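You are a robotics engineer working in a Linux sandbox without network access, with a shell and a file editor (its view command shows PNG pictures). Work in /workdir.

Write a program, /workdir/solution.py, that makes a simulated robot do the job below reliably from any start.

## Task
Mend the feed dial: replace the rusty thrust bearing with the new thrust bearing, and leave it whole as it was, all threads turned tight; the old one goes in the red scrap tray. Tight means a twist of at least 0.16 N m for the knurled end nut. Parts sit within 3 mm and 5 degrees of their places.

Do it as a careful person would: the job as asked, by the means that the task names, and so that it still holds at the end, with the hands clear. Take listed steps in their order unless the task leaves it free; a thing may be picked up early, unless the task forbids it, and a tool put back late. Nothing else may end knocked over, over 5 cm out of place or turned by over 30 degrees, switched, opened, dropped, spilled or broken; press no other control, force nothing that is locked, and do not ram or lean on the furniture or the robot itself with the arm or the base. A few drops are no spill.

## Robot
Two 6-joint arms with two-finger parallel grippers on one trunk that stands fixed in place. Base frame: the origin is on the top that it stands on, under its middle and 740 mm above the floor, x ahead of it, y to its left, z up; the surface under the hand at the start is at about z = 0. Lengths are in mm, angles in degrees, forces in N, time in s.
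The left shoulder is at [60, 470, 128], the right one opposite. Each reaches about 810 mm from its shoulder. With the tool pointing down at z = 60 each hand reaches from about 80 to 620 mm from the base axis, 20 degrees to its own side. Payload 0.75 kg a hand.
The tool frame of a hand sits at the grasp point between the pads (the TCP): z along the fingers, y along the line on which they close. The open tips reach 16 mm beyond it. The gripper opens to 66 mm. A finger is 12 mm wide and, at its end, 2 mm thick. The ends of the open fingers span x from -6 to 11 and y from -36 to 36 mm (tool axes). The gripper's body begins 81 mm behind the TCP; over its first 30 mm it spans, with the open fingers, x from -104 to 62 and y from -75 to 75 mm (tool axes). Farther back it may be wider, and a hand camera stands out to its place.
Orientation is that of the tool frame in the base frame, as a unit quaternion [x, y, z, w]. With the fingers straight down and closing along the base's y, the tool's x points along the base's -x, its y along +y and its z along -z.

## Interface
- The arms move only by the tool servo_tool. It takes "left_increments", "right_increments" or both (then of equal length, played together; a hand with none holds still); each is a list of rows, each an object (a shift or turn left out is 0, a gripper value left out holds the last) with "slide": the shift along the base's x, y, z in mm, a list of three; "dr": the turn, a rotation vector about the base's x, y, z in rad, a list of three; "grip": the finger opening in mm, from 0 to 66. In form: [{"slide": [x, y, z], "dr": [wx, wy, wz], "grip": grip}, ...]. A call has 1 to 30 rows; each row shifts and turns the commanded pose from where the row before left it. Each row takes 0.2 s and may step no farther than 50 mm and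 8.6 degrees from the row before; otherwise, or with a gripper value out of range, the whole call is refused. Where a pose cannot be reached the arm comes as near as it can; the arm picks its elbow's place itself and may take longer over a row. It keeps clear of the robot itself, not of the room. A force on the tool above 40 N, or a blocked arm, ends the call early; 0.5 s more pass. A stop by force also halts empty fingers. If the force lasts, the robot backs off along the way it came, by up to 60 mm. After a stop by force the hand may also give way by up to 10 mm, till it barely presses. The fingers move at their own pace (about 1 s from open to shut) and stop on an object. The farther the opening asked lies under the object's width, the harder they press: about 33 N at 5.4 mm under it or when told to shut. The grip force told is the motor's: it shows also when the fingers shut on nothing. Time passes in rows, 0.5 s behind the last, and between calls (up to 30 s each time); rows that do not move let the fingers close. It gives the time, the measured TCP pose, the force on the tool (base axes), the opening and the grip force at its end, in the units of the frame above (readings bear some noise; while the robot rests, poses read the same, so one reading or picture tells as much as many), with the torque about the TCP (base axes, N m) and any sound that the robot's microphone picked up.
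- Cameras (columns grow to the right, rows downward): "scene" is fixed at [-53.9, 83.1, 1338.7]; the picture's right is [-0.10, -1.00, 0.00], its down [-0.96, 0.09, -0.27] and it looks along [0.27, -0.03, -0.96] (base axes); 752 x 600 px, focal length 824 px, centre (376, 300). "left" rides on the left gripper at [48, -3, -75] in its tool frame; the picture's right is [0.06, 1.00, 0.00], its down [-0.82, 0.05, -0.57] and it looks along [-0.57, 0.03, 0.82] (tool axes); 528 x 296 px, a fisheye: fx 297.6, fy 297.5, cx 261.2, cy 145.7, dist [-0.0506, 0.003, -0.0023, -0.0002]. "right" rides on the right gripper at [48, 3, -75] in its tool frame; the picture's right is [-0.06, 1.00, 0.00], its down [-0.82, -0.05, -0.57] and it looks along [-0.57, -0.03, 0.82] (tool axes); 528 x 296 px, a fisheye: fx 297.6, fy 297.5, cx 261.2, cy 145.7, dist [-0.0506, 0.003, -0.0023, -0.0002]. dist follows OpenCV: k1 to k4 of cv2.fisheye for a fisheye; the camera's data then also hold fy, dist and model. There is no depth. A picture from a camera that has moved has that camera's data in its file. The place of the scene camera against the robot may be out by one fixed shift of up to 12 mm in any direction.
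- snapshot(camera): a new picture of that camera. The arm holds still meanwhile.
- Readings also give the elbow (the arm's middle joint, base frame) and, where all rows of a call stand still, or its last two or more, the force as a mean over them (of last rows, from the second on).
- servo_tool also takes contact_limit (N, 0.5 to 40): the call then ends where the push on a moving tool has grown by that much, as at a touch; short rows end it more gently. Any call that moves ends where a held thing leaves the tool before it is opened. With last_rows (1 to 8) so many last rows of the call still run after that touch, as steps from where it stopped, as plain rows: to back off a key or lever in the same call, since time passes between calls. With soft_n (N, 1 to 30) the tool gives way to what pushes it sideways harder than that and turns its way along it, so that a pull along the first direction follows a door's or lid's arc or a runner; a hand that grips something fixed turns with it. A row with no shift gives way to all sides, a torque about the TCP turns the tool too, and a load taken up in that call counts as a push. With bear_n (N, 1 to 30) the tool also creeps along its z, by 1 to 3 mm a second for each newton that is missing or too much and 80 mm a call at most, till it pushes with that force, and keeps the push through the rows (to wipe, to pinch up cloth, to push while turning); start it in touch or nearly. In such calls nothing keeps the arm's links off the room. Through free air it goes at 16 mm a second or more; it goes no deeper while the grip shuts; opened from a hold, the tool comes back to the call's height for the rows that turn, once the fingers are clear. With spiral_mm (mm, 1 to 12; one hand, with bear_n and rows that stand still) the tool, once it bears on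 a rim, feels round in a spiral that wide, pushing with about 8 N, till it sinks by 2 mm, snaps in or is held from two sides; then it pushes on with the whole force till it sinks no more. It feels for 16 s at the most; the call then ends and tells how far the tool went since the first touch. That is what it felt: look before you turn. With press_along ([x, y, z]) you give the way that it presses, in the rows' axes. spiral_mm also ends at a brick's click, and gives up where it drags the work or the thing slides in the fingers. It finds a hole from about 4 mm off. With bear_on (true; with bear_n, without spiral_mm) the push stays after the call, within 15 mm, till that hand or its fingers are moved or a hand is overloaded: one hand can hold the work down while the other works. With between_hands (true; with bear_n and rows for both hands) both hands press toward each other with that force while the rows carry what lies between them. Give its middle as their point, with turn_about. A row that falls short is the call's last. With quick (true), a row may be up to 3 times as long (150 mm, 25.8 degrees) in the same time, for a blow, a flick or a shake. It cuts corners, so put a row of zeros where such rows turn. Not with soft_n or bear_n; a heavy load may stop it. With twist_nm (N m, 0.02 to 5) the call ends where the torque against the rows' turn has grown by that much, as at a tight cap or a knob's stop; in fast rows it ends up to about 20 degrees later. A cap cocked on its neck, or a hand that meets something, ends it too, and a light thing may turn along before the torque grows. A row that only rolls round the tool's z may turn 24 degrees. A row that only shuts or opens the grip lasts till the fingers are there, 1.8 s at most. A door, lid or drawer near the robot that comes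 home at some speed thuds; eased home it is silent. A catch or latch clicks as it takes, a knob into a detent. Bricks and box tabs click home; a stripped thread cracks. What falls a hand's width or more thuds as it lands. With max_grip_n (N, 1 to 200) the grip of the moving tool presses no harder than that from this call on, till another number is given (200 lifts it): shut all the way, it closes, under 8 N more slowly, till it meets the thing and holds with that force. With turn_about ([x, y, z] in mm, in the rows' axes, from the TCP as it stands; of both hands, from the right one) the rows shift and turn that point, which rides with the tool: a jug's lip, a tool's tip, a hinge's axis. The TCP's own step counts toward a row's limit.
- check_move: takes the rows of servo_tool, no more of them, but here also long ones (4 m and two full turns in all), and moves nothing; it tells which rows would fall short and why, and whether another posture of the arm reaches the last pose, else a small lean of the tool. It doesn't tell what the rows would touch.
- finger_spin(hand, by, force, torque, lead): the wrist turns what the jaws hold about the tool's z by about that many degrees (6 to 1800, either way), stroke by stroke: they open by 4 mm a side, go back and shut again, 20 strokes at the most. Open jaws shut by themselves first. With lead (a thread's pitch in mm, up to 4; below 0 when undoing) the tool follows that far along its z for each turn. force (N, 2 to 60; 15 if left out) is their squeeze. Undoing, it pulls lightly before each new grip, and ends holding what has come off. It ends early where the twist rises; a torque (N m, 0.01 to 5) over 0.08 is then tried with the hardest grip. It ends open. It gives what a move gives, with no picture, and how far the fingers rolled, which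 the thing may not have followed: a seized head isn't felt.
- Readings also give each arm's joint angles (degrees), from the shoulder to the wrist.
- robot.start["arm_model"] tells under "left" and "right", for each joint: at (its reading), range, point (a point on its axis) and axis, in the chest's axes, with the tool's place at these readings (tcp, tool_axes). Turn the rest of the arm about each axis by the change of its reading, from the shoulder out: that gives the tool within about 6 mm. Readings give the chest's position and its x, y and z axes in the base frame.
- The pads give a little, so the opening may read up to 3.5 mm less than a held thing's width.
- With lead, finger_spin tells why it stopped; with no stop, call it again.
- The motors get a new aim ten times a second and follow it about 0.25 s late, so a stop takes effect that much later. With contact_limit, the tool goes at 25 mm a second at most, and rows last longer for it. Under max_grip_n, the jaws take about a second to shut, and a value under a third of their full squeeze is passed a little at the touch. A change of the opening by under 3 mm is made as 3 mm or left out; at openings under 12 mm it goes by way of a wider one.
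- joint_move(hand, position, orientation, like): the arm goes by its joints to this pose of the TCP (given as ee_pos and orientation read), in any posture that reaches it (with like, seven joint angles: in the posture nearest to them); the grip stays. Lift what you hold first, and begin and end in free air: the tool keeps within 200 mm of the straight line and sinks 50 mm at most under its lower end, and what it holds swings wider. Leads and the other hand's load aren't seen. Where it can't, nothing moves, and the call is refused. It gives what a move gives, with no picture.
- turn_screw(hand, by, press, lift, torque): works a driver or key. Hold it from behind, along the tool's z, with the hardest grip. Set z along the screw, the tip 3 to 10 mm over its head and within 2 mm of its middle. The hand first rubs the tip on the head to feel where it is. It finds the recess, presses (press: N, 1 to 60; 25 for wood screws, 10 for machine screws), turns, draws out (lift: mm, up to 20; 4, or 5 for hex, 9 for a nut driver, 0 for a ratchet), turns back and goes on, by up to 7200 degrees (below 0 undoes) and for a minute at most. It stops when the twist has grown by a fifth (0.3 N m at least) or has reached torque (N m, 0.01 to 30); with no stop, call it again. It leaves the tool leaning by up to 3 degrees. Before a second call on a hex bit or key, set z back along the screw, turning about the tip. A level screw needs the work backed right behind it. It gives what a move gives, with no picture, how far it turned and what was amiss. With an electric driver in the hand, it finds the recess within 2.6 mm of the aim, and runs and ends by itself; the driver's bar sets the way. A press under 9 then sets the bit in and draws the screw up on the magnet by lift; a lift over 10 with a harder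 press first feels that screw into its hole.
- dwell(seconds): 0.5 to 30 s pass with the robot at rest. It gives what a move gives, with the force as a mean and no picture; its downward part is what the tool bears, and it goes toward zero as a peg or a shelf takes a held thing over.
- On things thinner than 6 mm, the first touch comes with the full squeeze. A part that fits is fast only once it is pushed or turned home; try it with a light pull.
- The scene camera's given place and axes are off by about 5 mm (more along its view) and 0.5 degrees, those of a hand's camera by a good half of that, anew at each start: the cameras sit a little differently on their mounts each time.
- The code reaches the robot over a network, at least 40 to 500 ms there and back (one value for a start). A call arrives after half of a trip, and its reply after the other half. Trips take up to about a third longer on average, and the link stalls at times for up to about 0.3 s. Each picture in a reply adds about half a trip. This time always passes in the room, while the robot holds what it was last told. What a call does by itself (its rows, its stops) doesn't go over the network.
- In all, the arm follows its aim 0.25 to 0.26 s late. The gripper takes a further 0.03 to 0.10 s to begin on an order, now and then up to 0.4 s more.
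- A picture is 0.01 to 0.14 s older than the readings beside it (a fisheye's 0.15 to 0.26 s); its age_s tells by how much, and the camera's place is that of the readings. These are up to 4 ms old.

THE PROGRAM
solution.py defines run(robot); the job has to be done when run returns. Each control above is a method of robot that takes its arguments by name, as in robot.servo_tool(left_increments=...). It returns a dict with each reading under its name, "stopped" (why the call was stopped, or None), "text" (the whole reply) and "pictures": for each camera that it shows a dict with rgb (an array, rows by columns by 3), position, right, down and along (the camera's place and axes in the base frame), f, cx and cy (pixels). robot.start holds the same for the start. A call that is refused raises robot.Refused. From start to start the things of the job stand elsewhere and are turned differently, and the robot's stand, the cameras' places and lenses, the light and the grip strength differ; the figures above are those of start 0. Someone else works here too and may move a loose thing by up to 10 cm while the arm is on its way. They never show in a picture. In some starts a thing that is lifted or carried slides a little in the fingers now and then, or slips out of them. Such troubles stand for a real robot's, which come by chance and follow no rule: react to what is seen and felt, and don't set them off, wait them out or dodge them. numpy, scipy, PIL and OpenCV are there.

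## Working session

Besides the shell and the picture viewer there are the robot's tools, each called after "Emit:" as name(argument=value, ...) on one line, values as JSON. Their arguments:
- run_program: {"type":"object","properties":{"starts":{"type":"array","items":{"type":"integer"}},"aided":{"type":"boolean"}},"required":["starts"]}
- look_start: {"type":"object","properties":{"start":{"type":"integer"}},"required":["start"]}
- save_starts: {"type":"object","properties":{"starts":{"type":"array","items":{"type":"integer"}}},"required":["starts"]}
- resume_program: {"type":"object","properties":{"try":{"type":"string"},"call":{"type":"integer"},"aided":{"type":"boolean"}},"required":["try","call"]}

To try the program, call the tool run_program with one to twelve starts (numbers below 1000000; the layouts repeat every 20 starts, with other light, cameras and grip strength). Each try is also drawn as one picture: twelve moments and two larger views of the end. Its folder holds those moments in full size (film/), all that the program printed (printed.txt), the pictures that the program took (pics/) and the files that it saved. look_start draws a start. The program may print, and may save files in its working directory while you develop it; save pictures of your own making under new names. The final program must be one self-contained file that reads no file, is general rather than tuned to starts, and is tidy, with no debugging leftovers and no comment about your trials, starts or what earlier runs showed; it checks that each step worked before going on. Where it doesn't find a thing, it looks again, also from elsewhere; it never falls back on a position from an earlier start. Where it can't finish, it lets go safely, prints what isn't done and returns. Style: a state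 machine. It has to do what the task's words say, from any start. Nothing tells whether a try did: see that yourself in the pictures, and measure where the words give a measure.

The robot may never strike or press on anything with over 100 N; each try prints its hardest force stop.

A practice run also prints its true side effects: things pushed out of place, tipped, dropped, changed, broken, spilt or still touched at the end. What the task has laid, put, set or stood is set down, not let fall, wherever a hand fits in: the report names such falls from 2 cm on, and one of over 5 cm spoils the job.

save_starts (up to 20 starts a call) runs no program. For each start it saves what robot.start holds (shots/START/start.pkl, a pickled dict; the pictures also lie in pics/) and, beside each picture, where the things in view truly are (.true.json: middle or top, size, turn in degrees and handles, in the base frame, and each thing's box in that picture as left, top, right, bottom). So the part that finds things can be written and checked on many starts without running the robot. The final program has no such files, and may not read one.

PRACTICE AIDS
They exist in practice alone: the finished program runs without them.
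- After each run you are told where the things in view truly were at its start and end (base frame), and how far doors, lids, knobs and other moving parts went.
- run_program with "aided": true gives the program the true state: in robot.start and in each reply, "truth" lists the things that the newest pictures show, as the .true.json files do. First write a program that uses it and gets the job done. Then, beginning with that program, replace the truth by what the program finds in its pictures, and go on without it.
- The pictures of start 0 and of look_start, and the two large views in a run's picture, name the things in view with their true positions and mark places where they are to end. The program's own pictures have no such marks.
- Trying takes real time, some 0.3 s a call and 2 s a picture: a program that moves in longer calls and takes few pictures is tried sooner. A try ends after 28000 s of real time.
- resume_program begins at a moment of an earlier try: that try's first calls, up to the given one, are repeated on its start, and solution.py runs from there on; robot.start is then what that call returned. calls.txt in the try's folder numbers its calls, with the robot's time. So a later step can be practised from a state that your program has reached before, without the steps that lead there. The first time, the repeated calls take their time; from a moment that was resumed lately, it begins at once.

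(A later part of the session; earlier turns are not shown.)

```bash
cd /workdir; ls -R runs | head -60; cut -c1-220 runs/002_start4/printed.txt | head -110; head -5 runs/002_start4/calls.txt
```

```text
runs:
002_start4

runs/002_start4:
calls.txt
film
film.png
log.pkl
pics
printed.txt
solution.py

runs/002_start4/film:
00_0s.png
01_13s.png
02_19s.png
03_30s.png
04_42s.png
05_48s.png
06_60s.png
07_66s.png
08_78s.png
09_90s.png
10_97s.png
11_105s.png

runs/002_start4/pics:
000_left.json
000_left.png
000_right.json
000_right.png
000_scene.json
000_scene.png
002_right.json
002_right.png
004_right.json
004_right.png
007_right.json
007_right.png
009_right.json
009_right.png
012_right.json
012_right.png
014_right.json
014_right.png
017_right.json
017_right.png
019_right.json
019_right.png
068_right.json
068_right.png
071_right.json
071_right.png
074_right.json
074_right.png
076_right.json
076_right.png
080_right.json
080_right.png
082_right.json
/workdir/runs/002_start4 ['.link', 'solution.py', 'printed.txt', 'pics'] 3.13.15 (main, Aug  5 2026, 12:25:43) [GCC 15.3.0]
['Refused', 'start']
t 2.1 cmd [300. -80. 240.] err [-0.6 -0.6  4.4] [ 0.46 -0.34  0.  ] F [-0.6, -0.9, 4.0] T [-0.21, 0.24, -0.02] w 66.0 None []
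clock: 2.1
left_ee_pos: [300.4, 469.3, 324.2]
left_orientation: [0.0, 1.0, 0.001, -0.006]
left_force: [-0.9, -0.3, 0.9]
left_mean force: [-0.23, -0.72, 0.38]
left_wrist_torque: [0.12, 0.06, 0.04]
left_width: 66.0
left_finger_force: 0.0
left_joint angles: [0.2, -19.1, 0.0, 91.1, -0.1, 108.8, 0.1]
left_elbow: [17.9, 470.2, 431.2]
right_ee_pos: [299.4, -80.6, 244.4]
right_orientation: [0.0, 1.0, 0.004, 0.003]
right_force: [-0.6, -0.9, 4.0]
right_mean force: [-0.69, -0.56, 3.16]
right_wrist_torque: [-0.21, 0.24, -0.02]
right_width: 66.0
right_finger_force: 0.1
right_joint angles: [58.4, 20.4, 0.0, 59.0, 0.0, 100.1, 58.4]
right_elbow: [143.9, -332.8, 389.0]
right joints allow a turn about the tool's z of: [110.0, -230.0]
chest position: [0.0, 0.0, 127.9]
chest axes: [[1.0, 0.0, 0.0], [0.0, 1.0, 0.0], [0.0, 0.0, 1.0]]
dict_keys(['stopped', 'text', 'clock', 'left_ee_pos', 'left_orientation', 'left_force', 'left_mean force', 'left_wrist_torque', 'left_width', 'left_finger_force', 'left_joint angles', 'left_elbow', 'right_ee_pos', 'right
taken
t 4.4 cmd [320. -80. 200.] err [-0.5 -0.6  5.5] [ 0.57 -0.46 -0.11] F [-0.2, 1.3, 4.7] T [-0.23, 0.19, -0.05] w 66.0 None []
t 6.5 cmd [320. -80. 180.] err [-1.1 -0.6  3.1] [ 0.34 -0.11 -0.11] F [-0.5, -1.3, 2.5] T [-0.24, 0.05, -0.01] w 66.0 None []
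t 9.6 cmd [320. -80. 180.] err [-1.3 -0.4  3.1] [ 0.34 -0.11 -0.11] F [0.1, 0.8, 2.4] T [-0.2, 0.05, 0.01] w 50.0 None []
t 12.7 cmd [320. -80. 180.] err [-1.6 -0.3  3.1] [ 0.34  0.   -0.11] F [-0.6, 0.6, 3.6] T [-0.22, 0.0, -0.01] w 36.0 None []
t 15.7 cmd [320. -80. 180.] err [-1.1 -0.6  2.6] [ 0.23 -0.11 -0.11] F [-3.8, -6.2, -0.3] T [0.3, -0.08, 0.01] w 28.1 None []
t 18.8 cmd [320. -80. 180.] err [-1.3 -0.5  2.6] [ 0.23  0.   -0.11] F [-2.4, -3.4, 0.4] T [0.05, -0.14, -0.01] w 15.0 None []
t 21.7 cmd [320. -80. 180.] err [-1.5 -0.4  2.6] [ 0.46  0.11 -0.11] F [-2.4, -3.2, 0.0] T [0.04, -0.09, -0.02] w 0.0 None []
t 23.8 cmd [320. -80. 200.] err [-1.2 -2.  -2.3] [-0.11  0.   -0.23] F [-7.3, -10.4, -6.6] T [0.29, -0.09, -0.02] w 66.0 None []
t 25.2 cmd [321. -80. 200.] err [-2.4 -2.2 -1.1] [ 0.    0.   -0.23] F [-8.5, -10.4, -5.5] T [0.3, -0.1, 0.02] w 66.0 None []
t 26.8 cmd [322. -80. 200.] err [-2.6 -2.4 -0.4] [ 0.   -0.11 -0.23] F [-8.2, -11.7, -6.7] T [0.28, -0.13, 0.01] w 66.0 None []
t 28.3 cmd [323. -80. 200.] err [-2.5 -2.9 -0.7] [ 0.   -0.11 -0.23] F [-6.8, -10.5, -3.9] T [0.09, 0.04, -0.02] w 66.0 None []
t 29.7 cmd [324. -80. 200.] err [-3.5 -2.9 -0.7] [ 0.   -0.11 -0.23] F [-7.6, -9.6, -4.8] T [0.08, 0.07, -0.02] w 66.0 None []
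t 31.3 cmd [325. -80. 200.] err [-2.4 -2.3 -0.8] [ 0.   -0.11 -0.23] F [-9.2, -13.7, -5.3] T [0.3, -0.09, -0.03] w 66.0 None []
t 32.8 cmd [326. -80. 200.] err [-3.2 -2.5 -0.8] [ 0.   -0.11 -0.23] F [-2.6, -3.4, -0.5] T [-0.03, 0.15, -0.03] w 66.0 None []
t 34.2 cmd [325. -80. 200.] err [-2.2 -2.5 -0.8] [ 0.   -0.11 -0.23] F [-7.9, -11.7, -5.3] T [0.3, -0.11, -0.03] w 66.0 None []
t 35.7 cmd [324. -80. 200.] err [-1.2 -2.4 -0.7] [ 0.   -0.11 -0.23] F [-4.6, -7.3, -2.5] T [0.21, -0.06, 0.01] w 66.0 None []
t 37.2 cmd [323. -80. 200.] err [-0.2 -2.4 -0.7] [ 0.   -0.11 -0.23] F [-0.4, -1.4, 0.6] T [0.05, 0.06, 0.03] w 66.0 None []
t 38.7 cmd [322. -80. 200.] err [-0.4 -1.3 -0.7] [ 0.   -0.11 -0.11] F [2.0, 1.3, 2.7] T [0.02, 0.1, 0.04] w 66.0 None []
t 40.3 cmd [321. -80. 200.] err [ 0.6 -1.3 -0.7] [ 0.   -0.11 -0.11] F [2.0, 2.4, 2.7] T [0.02, 0.06, 0.04] w 66.0 None []
t 41.8 cmd [320. -80. 200.] err [ 0.2 -0.9 -1.4] [-0.11  0.   -0.23] F [4.6, 7.5, 3.4] T [0.04, 0.05, 0.03] w 66.0 None []
t 43.2 cmd [320. -79. 200.] err [-0.2 -1.7 -1.4] [-0.11  0.   -0.23] F [0.5, -1.2, 0.6] T [0.09, 0.01, 0.03] w 66.0 None []
t 44.7 cmd [320. -78. 200.] err [-0.8 -2.3 -1.2] [-0.11  0.   -0.23] F [-7.5, -12.3, -6.6] T [0.32, -0.1, 0.0] w 66.0 None []
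t 46.2 cmd [320. -77. 200.] err [-1.1 -3.1 -1.2] [-0.11  0.   -0.23] F [-4.6, -7.8, -3.2] T [0.06, 0.04, 0.03] w 66.0 None []
t 47.7 cmd [320. -76. 200.] err [-0.9 -2.7 -0.1] [ 0.   -0.11 -0.11] F [-8.2, -12.2, -5.6] T [0.29, -0.12, 0.0] w 66.0 None []
t 49.2 cmd [320. -75. 200.] err [-0.9 -3.7 -0.1] [ 0.   -0.11 -0.11] F [-8.2, -13.5, -5.2] T [0.29, -0.09, 0.04] w 66.0 None []
t 50.7 cmd [320. -74. 200.] err [-0.9 -3.2 -0.2] [ 0.   -0.11 -0.11] F [-8.3, -12.6, -6.2] T [0.3, -0.1, 0.0] w 66.0 None []
t 52.2 cmd [320. -75. 200.] err [-0.9 -2.2 -0.2] [ 0.   -0.11 -0.11] F [-2.3, -3.6, 1.2] T [-0.05, 0.18, 0.0] w 66.0 None []
t 53.8 cmd [320. -76. 200.] err [-0.9 -1.2 -0.1] [ 0.   -0.11 -0.11] F [2.4, 4.2, 3.4] T [-0.04, 0.13, 0.05] w 66.0 None []
t 55.3 cmd [320. -77. 200.] err [-1.  -0.4 -0.6] [-0.11  0.   -0.11] F [4.2, 5.8, 5.0] T [-0.15, 0.19, -0.04] w 66.0 None []
t 56.8 cmd [320. -78. 200.] err [-1.4 -0.7 -4.5] [-0.46  0.23 -0.11] F [7.2, 9.9, 5.9] T [-0.21, 0.23, 0.0] w 66.0 None []
t 58.2 cmd [320. -79. 200.] err [-1.5 -0.3 -5.3] [-0.57  0.34 -0.23] F [6.9, 11.5, 4.9] T [-0.23, 0.25, 0.01] w 66.0 None []
t 59.7 cmd [320. -80. 200.] err [-0.7 -0.2 -7.2] [-0.69  0.46 -0.23] F [9.2, 13.1, 5.6] T [-0.34, 0.1, -0.04] w 66.0 None []
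t 61.2 cmd [320. -80. 201.] err [-0.5 -0.3 -8.2] [-0.69  0.46 -0.23] F [3.3, 6.7, -0.4] T [0.03, -0.17, -0.01] w 66.0 None []
t 62.7 cmd [320. -80. 202.] err [-0.9 -0.9 -8.9] [-0.8   0.46 -0.23] F [-1.4, -1.8, -5.5] T [0.22, -0.22, -0.03] w 66.0 None []
t 64.2 cmd [320. -80. 203.] err [-0.9 -0.9 -9.9] [-0.8   0.46 -0.23] F [2.7, 4.6, -2.5] T [0.12, -0.17, -0.01] w 66.0 None []
t 65.7 cmd [320. -80. 204.] err [-0.7 -0.8 -8.6] [-0.8   0.46 -0.23] F [-3.1, -3.5, -6.4] T [0.22, -0.23, 0.0] w 66.0 None []
t 67.3 cmd [320. -80. 205.] err [-0.9 -1.  -9.6] [-0.8   0.46 -0.23] F [-1.3, -2.9, -5.8] T [0.15, -0.21, 0.01] w 66.0 None []
t 68.8 cmd [320. -80. 206.] err [ -1.1  -1.3 -10.6] [-0.92  0.57 -0.23] F [-0.4, 0.3, -5.6] T [0.18, -0.22, 0.02] w 66.0 None []
t 70.3 cmd [320. -80. 205.] err [-0.9 -1.1 -9.1] [-0.8   0.46 -0.23] F [-0.6, -2.7, -5.6] T [0.14, -0.18, 0.01] w 66.0 None []
t 71.8 cmd [320. -80. 204.] err [-0.7 -0.7 -8.1] [-0.69  0.46 -0.23] F [8.0, 11.7, 4.4] T [-0.32, 0.09, -0.04] w 66.0 None []
t 73.3 cmd [320. -80. 203.] err [-0.5 -0.5 -7.1] [-0.69  0.46 -0.23] F [5.7, 8.7, 3.2] T [-0.32, 0.13, 0.0] w 66.0 None []
t 74.8 cmd [320. -80. 202.] err [-0.7 -0.5 -8.2] [-0.69  0.46 -0.23] F [8.5, 14.1, 5.0] T [-0.31, 0.04, -0.01] w 66.0 None []
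t 76.3 cmd [320. -80. 201.] err [-0.4 -0.2 -7.2] [-0.57  0.46 -0.23] F [5.6, 9.8, 3.1] T [-0.31, 0.11, 0.0] w 66.0 None []
t 77.9 cmd [320. -80. 200.] err [-0.6 -0.5 -8. ] [-0.69  0.46 -0.23] F [9.8, 14.0, 4.7] T [-0.32, 0.11, -0.02] w 66.0 None []
t 80.6 cmd [320. -80. 200.] err [-1.4 -1.9 -7.2] [-0.57  1.38 -0.33] F [-2.3, -3.4, -5.2] T [0.18, -0.26, -0.05] w 66.0 None []
t 83.8 cmd [320. -80. 200.] err [-1.5 -2.  -0.9] [-0.41  1.54 -0.32] F [-8.0, -12.4, -5.6] T [0.26, -0.06, -0.01] w 66.0 None []
t 89.7 cmd [320. -80. 200.] err [ 0.1 -1.  -5.8] [-1.02 -0.07  0.18] F [-1.4, -3.0, -3.9] T [0.32, -0.11, 0.03] w 66.0 None []
t 93.0 cmd [320. -80. 200.] err [-1.4 -2.4 -4.8] [-1.7  -0.08  0.16] F [-0.6, -1.3, -2.3] T [-0.12, 0.02, 0.01] w 66.0 None []
t 97.4 cmd [320. -80. 200.] err [ 0.2 -0.9 -7.3] [-0.57  0.46 -0.11] F [4.3, 8.4, -0.7] T [0.0, -0.08, -0.01] w 66.0 None []
t 99.6 cmd [240. -80. 200.] err [ 0.2 -1.8 -5. ] [-0.8   0.46  0.11] F [7.5, 14.6, 3.2] T [-0.23, 0.17, 0.03] w 66.0 None []
t 102.0 cmd [220. -80. 130.] err [-2.9 -5.1 -3.2] [-0.69  0.23  0.  ] F [4.6, 12.6, 1.1] T [-0.28, 0.17, 0.04] w 66.0 None []
right hand would fall short: row 1 (row 1: the arm is stretched; short by 182.0 mm and 0.0 degrees; no clear posture reaches the last pose from here)
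clock: 104.8
left_ee_pos: [300.4, 469.3, 324.2]
left_orientation: [0.0, 1.0, 0.001, -0.006]
left_force: [0.3, -1.6, 0.8]
left_mean force: [-0.01, -0.66, 0.38]
left_wrist_torque: [0.12, 0.02, 0.05]
left_width: 66.0
left_finger_force: 0.0
left_joint angles: [0.2, -19.1, 0.0, 91.1, -0.1, 108.8, 0.1]
left_elbow: [17.9, 470.2, 431.2]
right_ee_pos: [217.1, -85.1, 126.8]
right_orientation: [0.0, 1.0, -0.006, -0.002]
right_force: [4.5, 12.6, 1.7]
right_mean force: [5.35, 12.06, 1.01]
right_wrist_torque: [-0.27, 0.19, 0.01]
right_width: 66.0
right_finger_force: 0.0
right_joint angles: [67.8, 13.7, 0.0, 91.6, 0.0, 75.5, 67.7]
right_elbow: [109.0, -350.9, 404.9]
chest position: [0.0, 0.0, 127.9]
chest axes: [[1.0, 0.0, 0.0], [0.0, 1.0, 0.0], [0.0, 0.0, 1.0]]
1 2.1 s servo_tool
2 2.5 s snapshot
3 4.4 s servo_tool
4 4.8 s snapshot
5 6.5 s servo_tool
```

View /workdir/runs/002_start4/film.png

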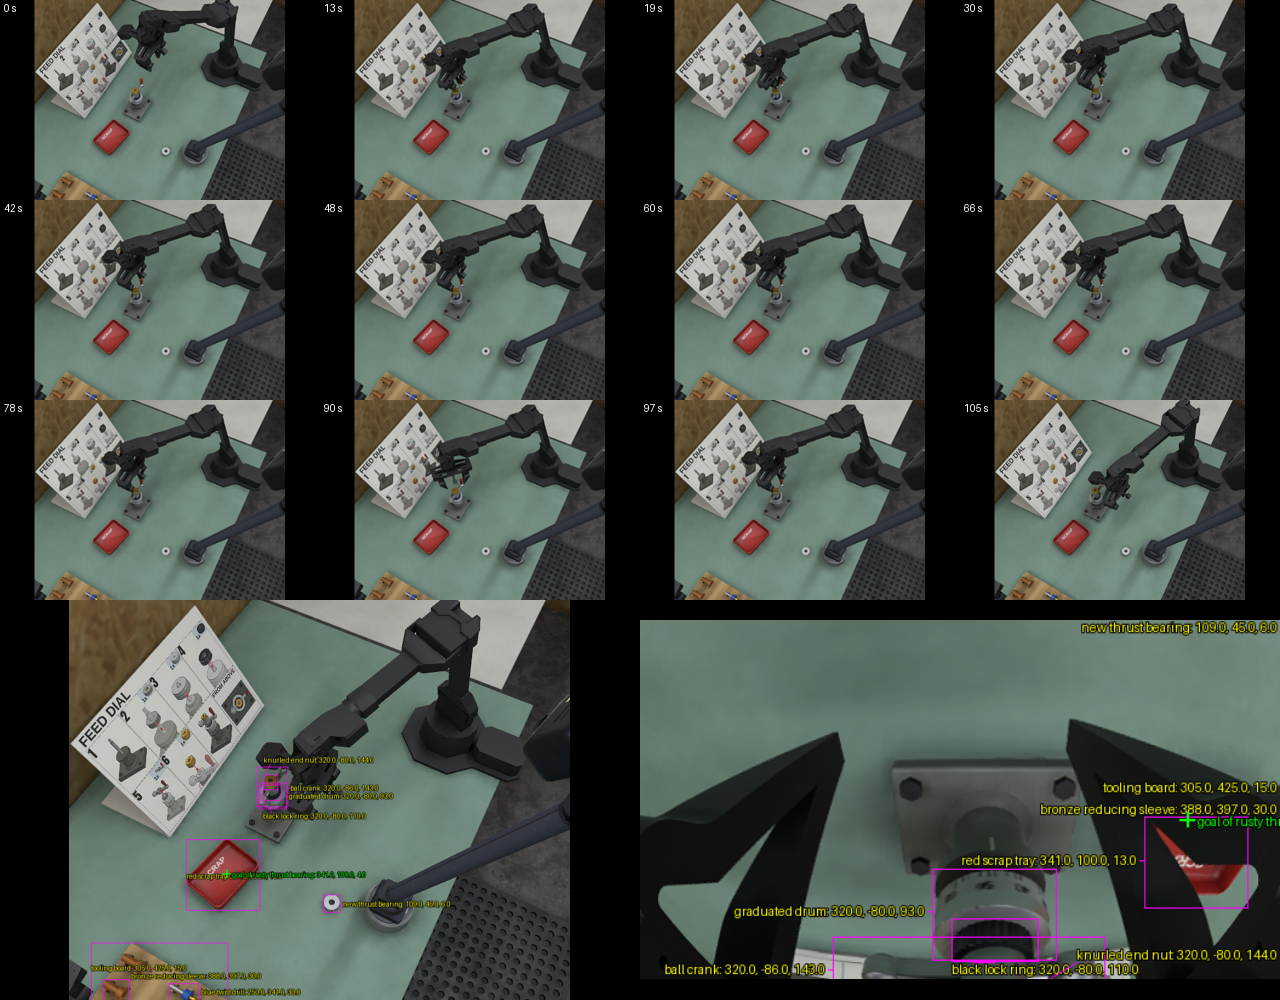

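```bash
cd /workdir; cat > dev/mont.py <<'EOF'
import sys
from PIL import Image, ImageDraw
def mont(files,out,cols=3,scale=1.0,crop=None):
    ims=[Image.open(f).convert('RGB') for f in files]
    if crop: ims=[i.crop(crop) for i in ims]
    w,h=[int(v*scale) for v in ims[0].size]
    W=Image.new('RGB',(w*cols,h*((len(ims)+cols-1)//cols)))
    for k,(i,f) in enumerate(zip(ims,files)):
        i=i.resize((w,h),Image.BICUBIC); ImageDraw.Draw(i).text((2,2),f.split('/')[-1][:-4],fill=(255,255,0))
        W.paste(i,((k%cols)*w,(k//cols)*h))
    W.save(out)
if __name__=='__main__':
    mont(sys.argv[4:],sys.argv[1],int(sys.argv[2]),float(sys.argv[3]))
EOF
python3 dev/mont.py pics/a.png 3 1 $(ls runs/002_start4/pics/*_right.png | tail -n +2); ls runs/002_start4/pics/*.png | wc -l; python3 -c "
import pickle
L=pickle.load(open('runs/002_start4/log.pkl','rb'))
r=L[1][1]; print(r.keys()); print({k:v for k,v in r['pictures']['right'].items() if k!='rgb'}); print(r.get('truth'))" | cut -c1-900
```

```text
17
dict_keys(['stopped', 'text', 'taken', 'truth', 'pictures'])
{'position': array([270.3, -77.1, 281. ]), 'right': array([0.0622, 0.998 , 0.0115]), 'down': array([ 0.8135, -0.0573,  0.5787]), 'along': array([ 0.5782, -0.0267, -0.8154]), 'f': 297.6, 'cx': 261.2, 'cy': 145.7, 'fy': 297.5, 'dist': array([-0.0506,  0.003 , -0.0023, -0.0002]), 'model': 'fisheye', 'age_s': 0.185}
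[{'name': 'new thrust bearing', 'centre': [109.0, 45.0, 6.0], 'size': [34.0, 34.0, 12.0], 'yaw': 63.0, 'tilt': 0, 'foot_top_z': [0.0, 12.0]}, {'name': 'graduated drum', 'centre': [320.0, -80.0, 93.0], 'size': [56.0, 56.0, 22.0], 'yaw': -90.0, 'tilt': 0, 'foot_top_z': [82.0, 104.0]}, {'name': 'black lock ring', 'centre': [320.0, -80.0, 110.0], 'size': [38.0, 38.0, 12.0], 'yaw': -90.0, 'tilt': 0, 'foot_top_z': [104.0, 116.0]}, {'name': 'ball crank', 'centre': [320.0, -86.0, 143.0], 'size': [106.0, 30.0, 54.0], 'yaw': -90.0, 'tilt': 0, 'foot_top_z': [116.0, 170.0]}, {'name': 'knurled end nut', 'centre': [320.0, -80.0, 144.0], 'size': [28.0, 28.0, 18.0], 'yaw': -90.0, 'tilt': 0, 'foot_top_z': [135.0, 153.0]}, {'name': 'rusty thrust bearing', 'centre': [320.0, -80.0, 76.0], 'size': [34.0, 34.0, 12.0], 'yaw': -90.0, 'tilt': 0, 'foot_top_z': [70.0, 82.0]}, {'name': 'red scrap tray', 'top': [341
```

View /workdir/pics/a.png

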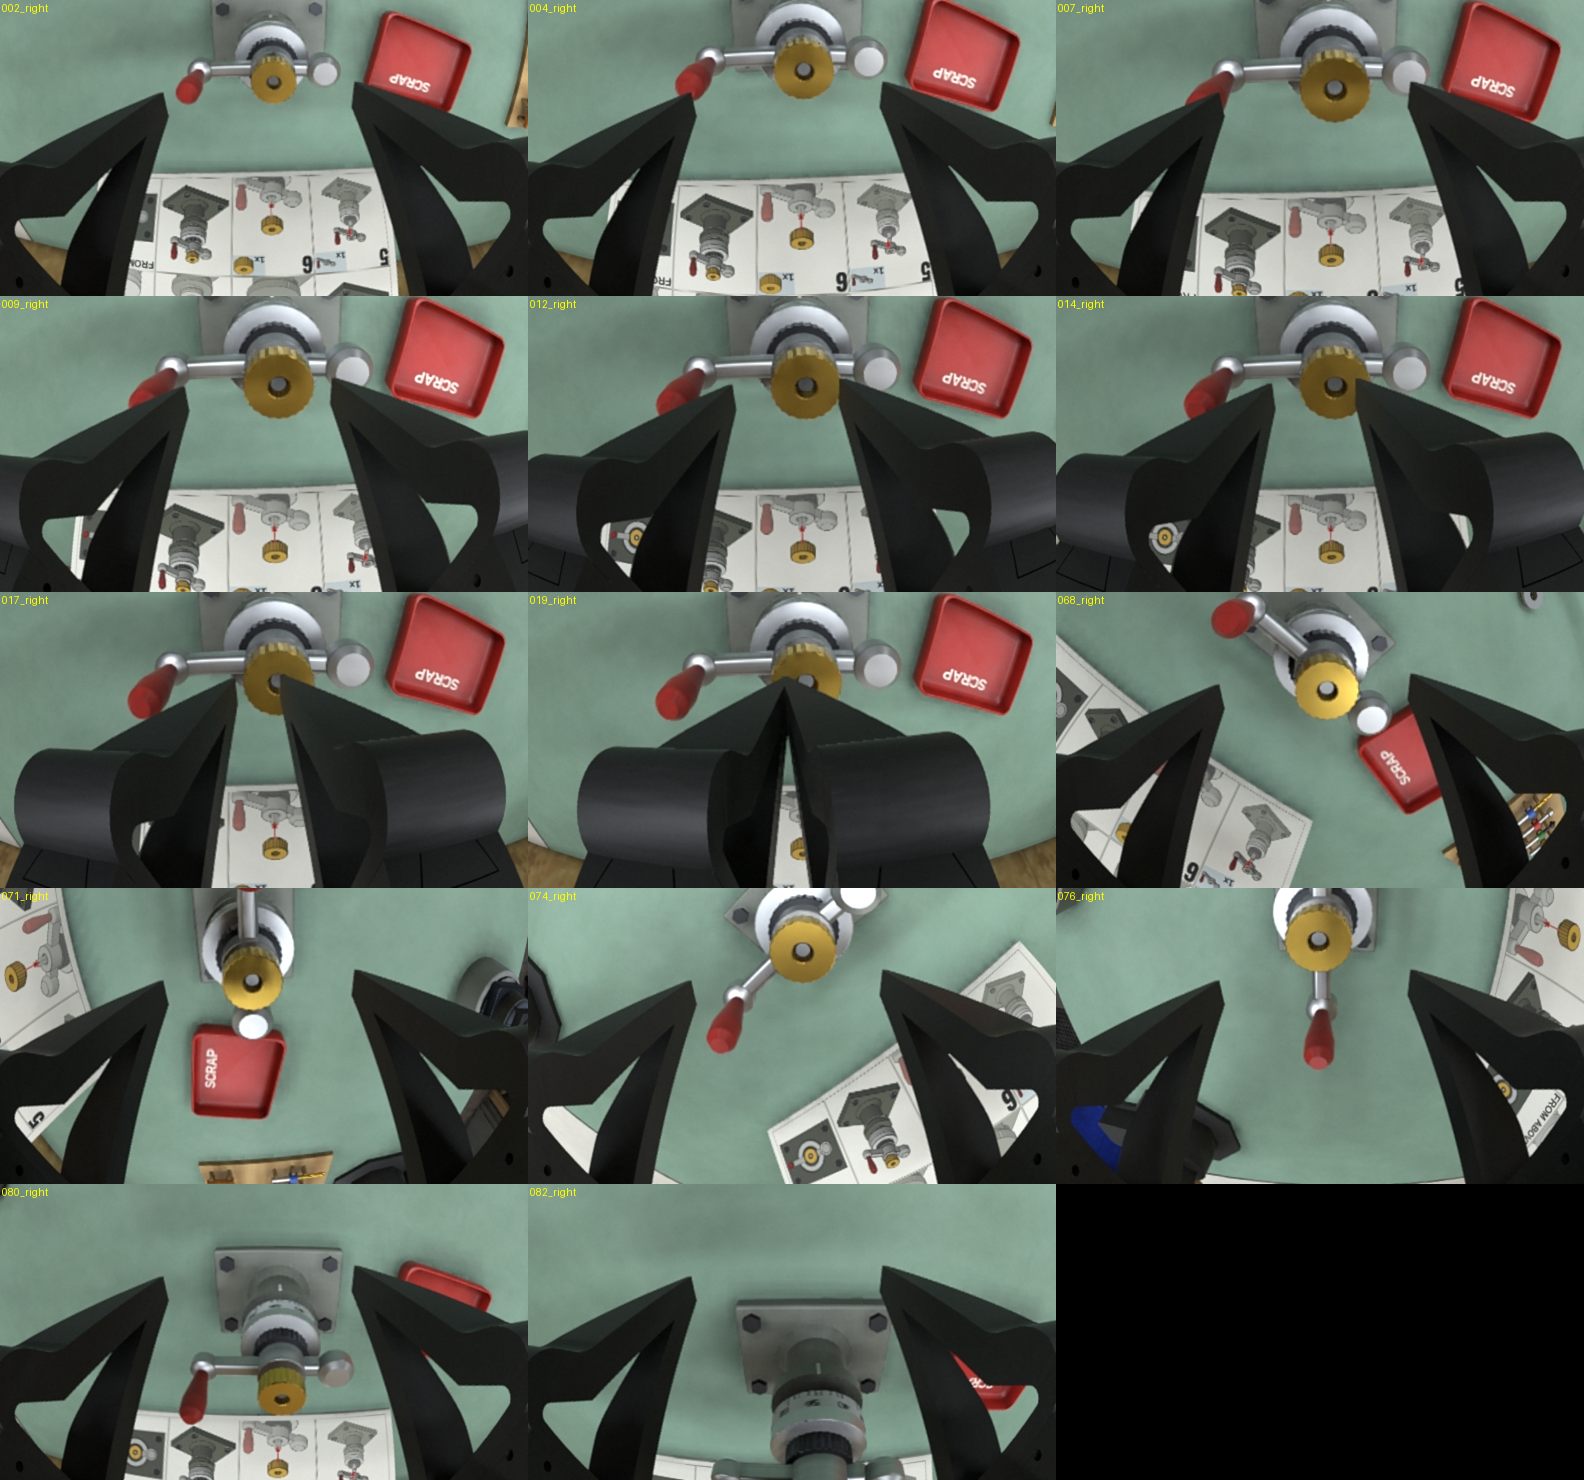

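```bash
cd /workdir; cat > dev/zoom.py <<'EOF'
import sys
from PIL import Image, ImageDraw
def zoom(f,box,s,grid=10):
    im=(Image.open(f) if isinstance(f,str) else Image.fromarray(f)).convert('RGB').crop(box)
    im=im.resize((im.width*s,im.height*s),Image.BICUBIC); d=ImageDraw.Draw(im)
    if grid:
        for x in range((box[0]//grid+1)*grid,box[2],grid):
            X=(x-box[0]+.5)*s; d.line([X,0,X,6],fill=(255,255,0)); d.text((X-8,7),str(x),fill=(255,255,0))
        for y in range((box[1]//grid+1)*grid,box[3],grid):
            Y=(y-box[1]+.5)*s; d.line([0,Y,6,Y],fill=(255,255,0)); d.text((8,Y-5),str(y),fill=(255,255,0))
    return im
def row(ims,out):
    W=Image.new('RGB',(sum(i.width for i in ims),max(i.height for i in ims))); x=0
    for i in ims: W.paste(i,(x,0)); x+=i.width
    W.save(out)
EOF
python3 -c "
import sys; sys.path.insert(0,'dev')
from zoom import *
row([zoom('runs/002_start4/pics/080_right.png',(170,50,365,245),4),zoom('runs/002_start4/pics/082_right.png',(195,101,375,296),4)],'pics/a.png')"
```

```text
(no output)
```

View /workdir/pics/a.png

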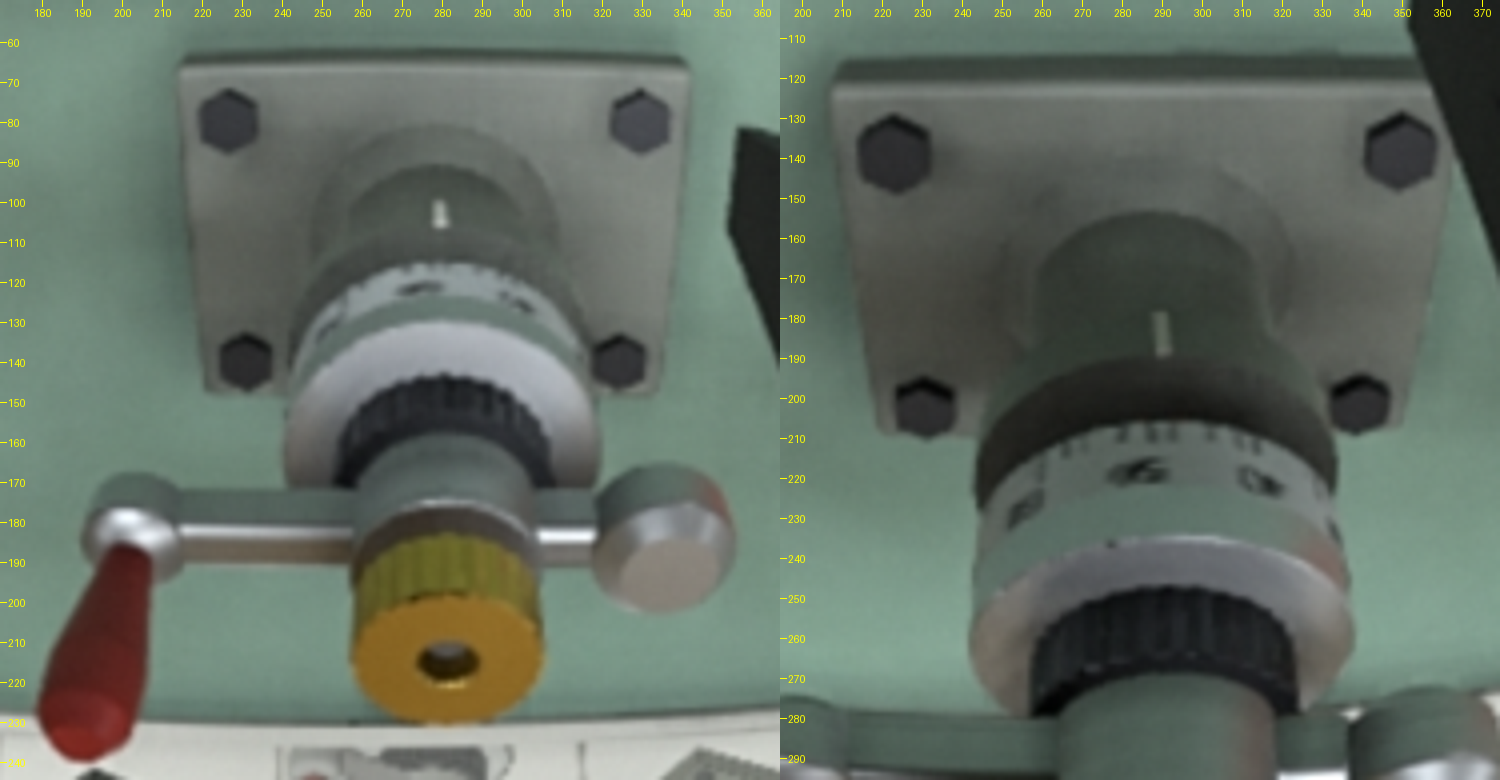

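```bash
cd /workdir; cat > dev/geo0.py <<'EOF'
import numpy as np, json, pickle
from scipy.optimize import least_squares
from scipy.spatial.transform import Rotation as Rot
def cam(f):
    c=json.load(open(f)); c['R']=np.array([c['right'],c['down'],c['along']]).T; c['p']=np.array(c['position']); return c
def proj(c,P,d=np.zeros(6)):
    R=Rot.from_rotvec(d[3:]).as_matrix()@c['R']; X=(np.atleast_2d(P)-c['p']-d[:3])@R
    if 'dist' in c:
        r=np.hypot(X[:,0],X[:,1]); t=np.arctan2(r,X[:,2]); k=c['dist']; td=t*(1+k[0]*t**2+k[1]*t**4+k[2]*t**6+k[3]*t**8)
        return np.c_[c['cx']+c['f']*td*X[:,0]/r,c['cy']+c['fy']*td*X[:,1]/r]
    return np.c_[c['cx']+c['f']*X[:,0]/X[:,2],c['cy']+c['f']*X[:,1]/X[:,2]]
z8=lambda x,y:(370+x/5-.5,360+y/5-.5)
z18=lambda x,y:(360+(x-750)/5.77-.5,290+y/5.78-.5)
obs=[(cam('shots/8/pics/000_scene.json'),(320,-80),[('b',-1,1,z8(122,603)),('b',1,-1,z8(597,774)),('b',-1,-1,z8(307,843)),('t',-1,1,z8(50,611)),('t',-1,-1,z8(272,924)),('t',1,-1,z8(682,820)),('f',-1,-1,z8(276,970)),('f',1,-1,z8(682,874)),('n',0,0,z8(370,97)),('h',0,0,z8(490,119))]),
(cam('shots/18/pics/000_scene.json'),(370,-30),[('b',-1,1,z18(900,538)),('b',1,-1,z18(1320,805)),('b',-1,-1,z18(1023,866)),('t',-1,1,z18(830,527)),('t',-1,-1,z18(981,945)),('t',1,-1,z18(1394,853)),('f',-1,-1,z18(983,978)),('n',0,0,z18(1137,203)),('h',0,0,z18(1224,313)),('w',0,0,z18(1078,157))]),
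(cam('runs/002_start4/pics/080_right.json'),(320,-80),[('b',-1,-1,(226.4,80.5)),('b',-1,1,(329.4,80.5)),('b',1,-1,(230.7,140.6)),('b',1,1,(324,140.6)),('n',0,0,(281.3,214.7)),('t',-1,-1,(213.5,66.5)),('t',-1,1,(342,66.5)),('t',1,-1,(220.3,147.5)),('t',1,1,(334.2,148)),('w',0,0,(335,193)),('h',0,0,(188,233))]),
(cam('runs/002_start4/pics/082_right.json'),(320,-80),[('b',-1,-1,(223,140)),('b',-1,1,(349.5,139.2)),('b',1,-1,(230.5,203.5)),('b',1,1,(339,202.7)),('t',-1,-1,(206.5,122.5)),('t',1,-1,(218.5,209.5)),('t',1,1,(350,208.5))])]
def pt(k,a,b,g):
    return {'b':(a*g[0],b*g[1],g[2]),'t':(a*g[3],b*g[4],g[5]),'f':(a*g[3],b*g[4],0),'n':(0,0,153),'h':(0,g[6],170),'w':(0,g[7],g[8])}[k]
def res(x):
    g=x[:9]; out=[]
    for i,(c,o,L) in enumerate(obs):
        d=x[9+6*i:15+6*i]
        for k,a,b,uv in L: out+=list(proj(c,np.array(pt(k,a,b,g))+[*o,0],d)[0]-uv)
        out+=list(d[:3]/(6 if i<2 else 20))+list(d[3:]/(.01 if i<2 else .1))
    return np.array(out)
s=least_squares(res,np.r_[33,48,15,45,60,10,-50,35,140,np.zeros(24)])
print(np.round(s.x[:9],2)); 
for i in range(4): d=s.x[9+6*i:15+6*i]; print(np.round(d[:3],1),np.round(np.degrees(d[3:]),2))
print(np.round(s.fun,1))
EOF
python3 dev/geo0.py
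```

```text
[ 32.09  47.1   17.41  44.51  59.72  11.66 -50.67  34.07 134.51]
[-0.3  8.2 -7. ] [-0.05  0.16  0.21]
[-1.1 -5.9  6. ] [-0.02 -0.34 -0.11]
[ 7.1 -8.4  2.2] [-1.11  2.87  2.27]
[ 8.2 -8.6  1.7] [-1.28  3.05  1.65]
[ 0.8  0.3 -0.1  0.4  0.1  0.3  0.3 -0.3  0.8 -0.9 -0.3  0.3 -0.2  0.1
 -0.9 -0.6 -0.2  0.1 -0.3  0.4 -0.1  1.4 -1.2 -0.1  0.3  0.4 -0.2 -0.3
  0.4 -0.1  0.1  0.3 -0.2 -0.5  0.2  0.2  0.7  0.6 -0.4  0.7 -0.5 -0.7
 -0.1  0.4  0.1 -0.5 -0.2 -1.   1.  -0.  -0.6 -0.2  0.1 -0.2 -0.   0.1
  0.2 -0.1  0.1  0.1 -0.2 -0.3 -0.4 -0.3  0.3  0.2  0.3  0.3 -0.4  0.1
 -0.2 -0.3  0.1  0.5  0.4 -0.4  0.1 -0.2  0.5  0.4  0.   0.1  0.   0.2
  0.2  0.5  0.1  0.3 -0.5 -0.6  0.6 -0.2 -0.6 -0.4  0.4 -0.4  0.1 -0.2
  0.5  0.3]
```

```bash
cd /workdir; cat > dev/xp.py <<'EOF'
import numpy as np, pickle, time
from scipy.spatial.transform import Rotation as Rot
D = Rot.from_quat([0,1,0,0])
def yawR(a): return Rot.from_euler('z',a,degrees=True)*D
class X:
    def __init__(s, robot, h='right'):
        s.robot=robot; s.h=h; st=robot.start
        s.p=np.array(st[h+'_ee_pos']); s.R=Rot.from_quat(st[h+'_orientation']); s.log=[dict(tag='start',r=st)]; s.r=st
    def path(s, pts, grip=None, step=25, still=1, tag='', show=False, **kw):
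        rows=[]
        for p,R in pts:
            R = s.R if R is None else R
            d=np.array(p,float)-s.p; rv=(R*s.R.inv()).as_rotvec()
            n=int(max(1,np.ceil(np.linalg.norm(d)/step),np.ceil(np.degrees(np.linalg.norm(rv))/7)))
            rows+=[dict(slide=list(d/n),dr=list(rv/n)) for _ in range(n)]
            s.p=np.array(p,float); s.R=R
        rows+=[dict() for _ in range(still)]
        if grip is not None:
            for r in rows: r['grip']=grip
        r=s.robot.servo_tool(**{s.h+'_increments':rows},**kw); s.r=r
        s.log.append(dict(tag=tag,p=s.p.copy(),q=s.R.as_quat(),r=r))
        if show: s.show(tag)
        return r
    def show(s,tag=''):
        r=s.r;h=s.h
        e=np.array(r[h+'_ee_pos'])-s.p; er=np.degrees((Rot.from_quat(r[h+'_orientation'])*s.R.inv()).as_rotvec())
        print(tag,'t',r['clock'],'cmd',np.round(s.p,1),'err',np.round(e,1),np.round(er,2),'F',r[h+'_force'],'T',r[h+'_wrist_torque'],'w',r[h+'_width'],r[h+'_finger_force'],r['stopped'])
    def go(s,p,R=None,**kw): return s.path([(p,R)],**kw)
    def snap(s,tag='',cam=None):
        r=s.robot.snapshot(camera=cam or s.h); s.log.append(dict(tag=tag,snap=r,r=s.r)); return r
    def save(s): pickle.dump(s.log,open('log.pkl','wb'))
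EOF
cat > solution.py <<'EOF'
import sys; sys.path.insert(0,'/workdir/dev')
from xp import *
def run(robot):
    t0=time.time()
    x=X(robot); dial=np.array([370,-30,0.])
    c=dial+[-70,0,200]
    x.go(c+[0,0,30],D); x.go(c)
    for ax in range(3):
        e=np.eye(3)[ax]
        for k in list(range(0,16,2))+list(range(16,-16,-2))+list(range(-16,1,2)):
            x.go(c+e*k,tag='sw%d'%ax,still=0)
            if k in (16,-16): x.snap('sw%d'%ax)
    for ax in range(3):
        e=np.eye(3)[ax]
        for k in list(range(0,4))+list(range(4,-4,-1))+list(range(-4,1)):
            x.go(c,Rot.from_rotvec(np.radians(e*k))*D,tag='rw%d'%ax,still=0)
            if k in (4,-4): x.snap('rw%d'%ax)
    c=dial+[0,0,190]
    x.go(c+[0,0,20],D)
    off=np.zeros(3)
    for it in range(8):
        r=x.path([(c+off+[8,8,25],D),(c+off+[0,0,25],D),(c+off,D)],step=8,tag='ilc')
        err=np.array(r['right_ee_pos'])-c; print('ilc',np.round(off,1),np.round(err,1)); off-=err
    x.snap('top')
    for k in range(4):
        r=robot.dwell(seconds=3); print(r['right_ee_pos'])
    print(time.time()-t0)
    x.save()
EOF
```

```text
(no output)
```

Emit:
run_program(starts=[0])

```text
start 0: the program ran to its end; ended at 147 s after 178 calls; force stops 0; side effects: none; picture: runs/003_start0/film.png
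truly, at the start (base frame, mm): new thrust bearing middle [262.0, -99.0, 6.0], turned 177.0 degrees; graduated drum middle [370.0, -30.0, 93.0], turned -90.0 degrees; black lock ring middle [370.0, -30.0, 110.0], turned -90.0 degrees; ball crank middle [370.0, -36.0, 143.0], turned -90.0 degrees; knurled end nut middle [370.0, -30.0, 144.0], turned -90.0 degrees; red scrap tray top [402.0, 232.0, 4.0], turned 7.0 degrees; red scrap tray middle [402.0, 232.0, 13.0], turned -173.0 degrees; feed dial leaflet middle [568.0, -98.0, 133.0], turned -103.0 degrees; blue twist drill middle [300.0, 391.0, 30.0], turned -90.0 degrees; bronze reducing sleeve middle [438.0, 391.0, 30.0], turned -90.0 degrees
truly, at the end (base frame, mm): new thrust bearing middle [262.0, -99.0, 6.0], turned 177.0 degrees; graduated drum middle [370.0, -30.0, 93.0], turned -90.0 degrees; black lock ring middle [370.0, -30.0, 110.0], turned -90.0 degrees; ball crank middle [370.0, -36.0, 143.0], turned -90.0 degrees; knurled end nut middle [370.0, -30.0, 144.0], turned -90.0 degrees; red scrap tray top [402.0, 232.0, 4.0], turned 7.0 degrees; feed dial leaflet middle [568.0, -98.0, 133.0], turned -103.0 degrees; red scrap tray middle [402.0, 232.0, 13.0], turned -173.0 degrees; blue twist drill middle [300.0, 391.0, 30.0], turned -90.0 degrees; bronze reducing sleeve middle [438.0, 391.0, 30.0], turned -90.0 degrees
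ilc [0. 0. 0.] [-0.9 -1.2 18.4]
ilc [  0.9   1.2 -18.4] [-0.6 -0.8 18.3]
ilc [  1.5   2.  -36.7] [-0.5 -0.8 19.3]
ilc [  2.    2.8 -56. ] [-0.5 -0.8 19. ]
ilc [  2.5   3.6 -75. ] [-0.4 -0.7 19. ]
ilc [  2.9   4.3 -94. ] [-0.4 -0.7 19.1]
ilc [   3.3    5.  -113.1] [-0.4 -0.7 19.1]
ilc [   3.7    5.7 -132.2] [-0.4 -0.7 19.1]
[369.6, -30.7, 209.1]
[369.6, -30.7, 209.1]
[369.6, -30.7, 209.1]
[369.6, -30.7, 209.1]
201.89143657684326
```

```bash
cd /workdir; cat > dev/kin.py <<'EOF'
import numpy as np
from scipy.spatial.transform import Rotation as Rot
IDX=[0,1,3,4,5,6]
class Kin:
    def __init__(s,m,chest=(0,0,128)):
        s.at=np.radians(np.array(m['at'])[IDX]); s.pt=np.array(m['point'])[IDX]+chest; a=np.array(m['axis'])[IDX]; s.ax=a/np.linalg.norm(a,axis=1)[:,None]
        s.tcp=np.array(m['tcp'])+chest; s.R0=Rot.from_matrix(np.array(m['tool_axes']).T).as_matrix()
    def fk(s,q):
        R=np.eye(3); t=np.zeros(3); A=[];P=[]
        for i in range(6):
            A.append(R@s.ax[i]); P.append(R@s.pt[i]+t)
            Ri=Rot.from_rotvec(s.ax[i]*(q[i]-s.at[i])).as_matrix()
            t=t+R@(s.pt[i]-Ri@s.pt[i]); R=R@Ri
        p=R@s.tcp+t; A=np.array(A);P=np.array(P)
        return p,R@s.R0,np.vstack([np.cross(A,p-P).T,A.T])
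    def ik(s,p,R,q):
        q=np.array(q,float)
        for _ in range(20):
            p0,R0,J=s.fk(q); e=np.r_[p-p0,Rot.from_matrix(R@R0.T).as_rotvec()]
            q+=np.linalg.solve(J,e)
            if abs(e).max()<1e-7: break
        return q
EOF
cat > dev/an1.py <<'EOF'
import pickle,sys; sys.path.insert(0,'dev')
from kin import *
import matplotlib; matplotlib.use('Agg'); import matplotlib.pyplot as plt
L=pickle.load(open(sys.argv[1]+'/log.pkl','rb')); h='right'
K=Kin(L[0]['r']['arm_model'][h])
E=[];Q=[];C=[];F=[];PE=[]
for l in L[1:]:
    if 'snap' in l: continue
    r=l['r']; q=np.radians(np.array(r[h+'_joint angles'])[IDX])
    qm=K.ik(np.array(r[h+'_ee_pos']),Rot.from_quat(r[h+'_orientation']).as_matrix(),q)
    try: qc=K.ik(l['p'],Rot.from_quat(l['q']).as_matrix(),q)
    except: qc=qm
    E.append(np.degrees(qm-q)); Q.append(np.degrees(qm)); C.append(np.degrees(qc)); PE.append(np.r_[l['p'],r[h+'_ee_pos']])
    F.append(K.fk(qm)[2].T@np.r_[np.array(r[h+'_force'])/1000,r[h+'_wrist_torque']])
E,Q,C,F,PE=map(np.array,(E,Q,C,F,PE)); print(E.mean(0),E.std(0))
fig,a=plt.subplots(9,2,figsize=(15,13))
n=len(Q)-8
for j in range(6):
    a[j,0].plot(C[:n,j],'.-');a[j,0].plot(Q[:n,j],'.-'); a[j,1].plot((Q-C)[:n,j],'.-'); a[j,1].twinx().plot(F[:n,j],'r.',ms=3)
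for j in range(3): a[6+j,0].plot(PE[:n,j],'.-');a[6+j,0].plot(PE[:n,3+j],'.-'); a[6+j,1].plot(PE[:n,3+j]-PE[:n,j],'.-')
plt.tight_layout(); plt.savefig('pics/a.png',dpi=95)
print([ (l['tag'],l['r']['stopped'],l['r']['text'][:150]) for l in L[-4:-2]])
EOF
python3 dev/an1.py runs/003_start0
```

```text
Traceback (most recent call last):
  File "/workdir/dev/an1.py", line 3, in <module>
    import matplotlib; matplotlib.use('Agg'); import matplotlib.pyplot as plt
    ^^^^^^^^^^^^^^^^^
ModuleNotFoundError: No module named 'matplotlib'
```

```bash
cd /workdir; which gcc g++ cc clang; pip list 2>/dev/null | head -30; cat > dev/plot.py <<'EOF'
import numpy as np, cv2
COL=[(200,0,0),(0,120,255),(0,160,0),(0,0,220),(160,0,160),(0,0,0)]
def panel(series,w=700,h=130,title='',xs=None):
    im=np.full((h,w,3),255,np.uint8)
    allv=np.concatenate([np.ravel(s) for s in series]); allv=allv[np.isfinite(allv)]; lo,hi=allv.min(),allv.max()
    if hi-lo<1e-9: hi=lo+1
    Y=lambda v:int(h-8-(v-lo)/(hi-lo)*(h-16))
    if lo<0<hi: cv2.line(im,(45,Y(0)),(w,Y(0)),(200,200,200))
    for k,s in enumerate(series):
        x=np.arange(len(s)) if xs is None else np.array(xs[k]); x0,x1=(0,len(series[0])-1) if xs is None else (min(map(min,xs)),max(map(max,xs)))
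        P=[(int(48+(a-x0)/max(x1-x0,1e-9)*(w-55)),Y(v)) for a,v in zip(x,s) if np.isfinite(v)]
        for a,b in zip(P,P[1:]): cv2.line(im,a,b,COL[k%6],1,cv2.LINE_AA)
        for a in P: cv2.circle(im,a,1,COL[k%6],-1)
    for v in (lo,hi): cv2.putText(im,'%.2f'%v,(0,Y(v)+4),0,.36,(0,0,0))
    cv2.putText(im,title,(w//2,10),0,.4,(0,0,0)); cv2.rectangle(im,(0,0),(w-1,h-1),(150,150,150))
    return im
def grid(panels,cols,out):
    while len(panels)%cols: panels.append(np.full_like(panels[0],255))
    cv2.imwrite(out,np.vstack([np.hstack(panels[i:i+cols]) for i in range(0,len(panels),cols)]))
EOF
python3 - <<'EOF'
s=open('dev/an1.py').read()
s=s.replace("import matplotlib; matplotlib.use('Agg'); import matplotlib.pyplot as plt","from plot import *")
a=s.index('fig,a=');b=s.index('print([')
s=s[:a]+'''n=len(Q)-8; P=[]
for j in range(6): P+=[panel([C[:n,j],Q[:n,j]],title='J%d'%(j+1),h=110),panel([(Q-C)[:n,j]],title='err',h=110)]
for j in range(3): P+=[panel([PE[:n,j],PE[:n,3+j]],title='xyz'[j],h=110),panel([PE[:n,3+j]-PE[:n,j]],h=110)]
grid(P,2,'pics/a.png')
'''+s[b:]
open('dev/an1.py','w').write(s)
EOF
python3 dev/an1.py runs/003_start0
```

```text
[ 0.00813474 -0.02364585  0.07154395  0.00904759 -0.03354433  0.03956154] [0.03202626 0.11662863 0.21415545 0.04476242 0.13834176 0.0543136 ]
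[('ilc', None, 'clock: 131.3\nleft_ee_pos: [271.8, 97.2, 318.9]\nleft_orientation: [0.004, 1.0, 0.007, -0.005]\nleft_force: [-1.3, 1.5, -2.6]\nleft_wrist_torque: [-0.03, '), ('ilc', None, 'clock: 132.1\nleft_ee_pos: [271.8, 97.2, 318.9]\nleft_orientation: [0.004, 1.0, 0.007, -0.005]\nleft_force: [-1.3, 1.8, -1.5]\nleft_wrist_torque: [-0.03, ')]which: no gcc in (/usr/local/sbin:/usr/local/bin:/usr/sbin:/usr/bin:/sbin:/bin)
which: no g++ in (/usr/local/sbin:/usr/local/bin:/usr/sbin:/usr/bin:/sbin:/bin)
which: no cc in (/usr/local/sbin:/usr/local/bin:/usr/sbin:/usr/bin:/sbin:/bin)
which: no clang in (/usr/local/sbin:/usr/local/bin:/usr/sbin:/usr/bin:/sbin:/bin)
```

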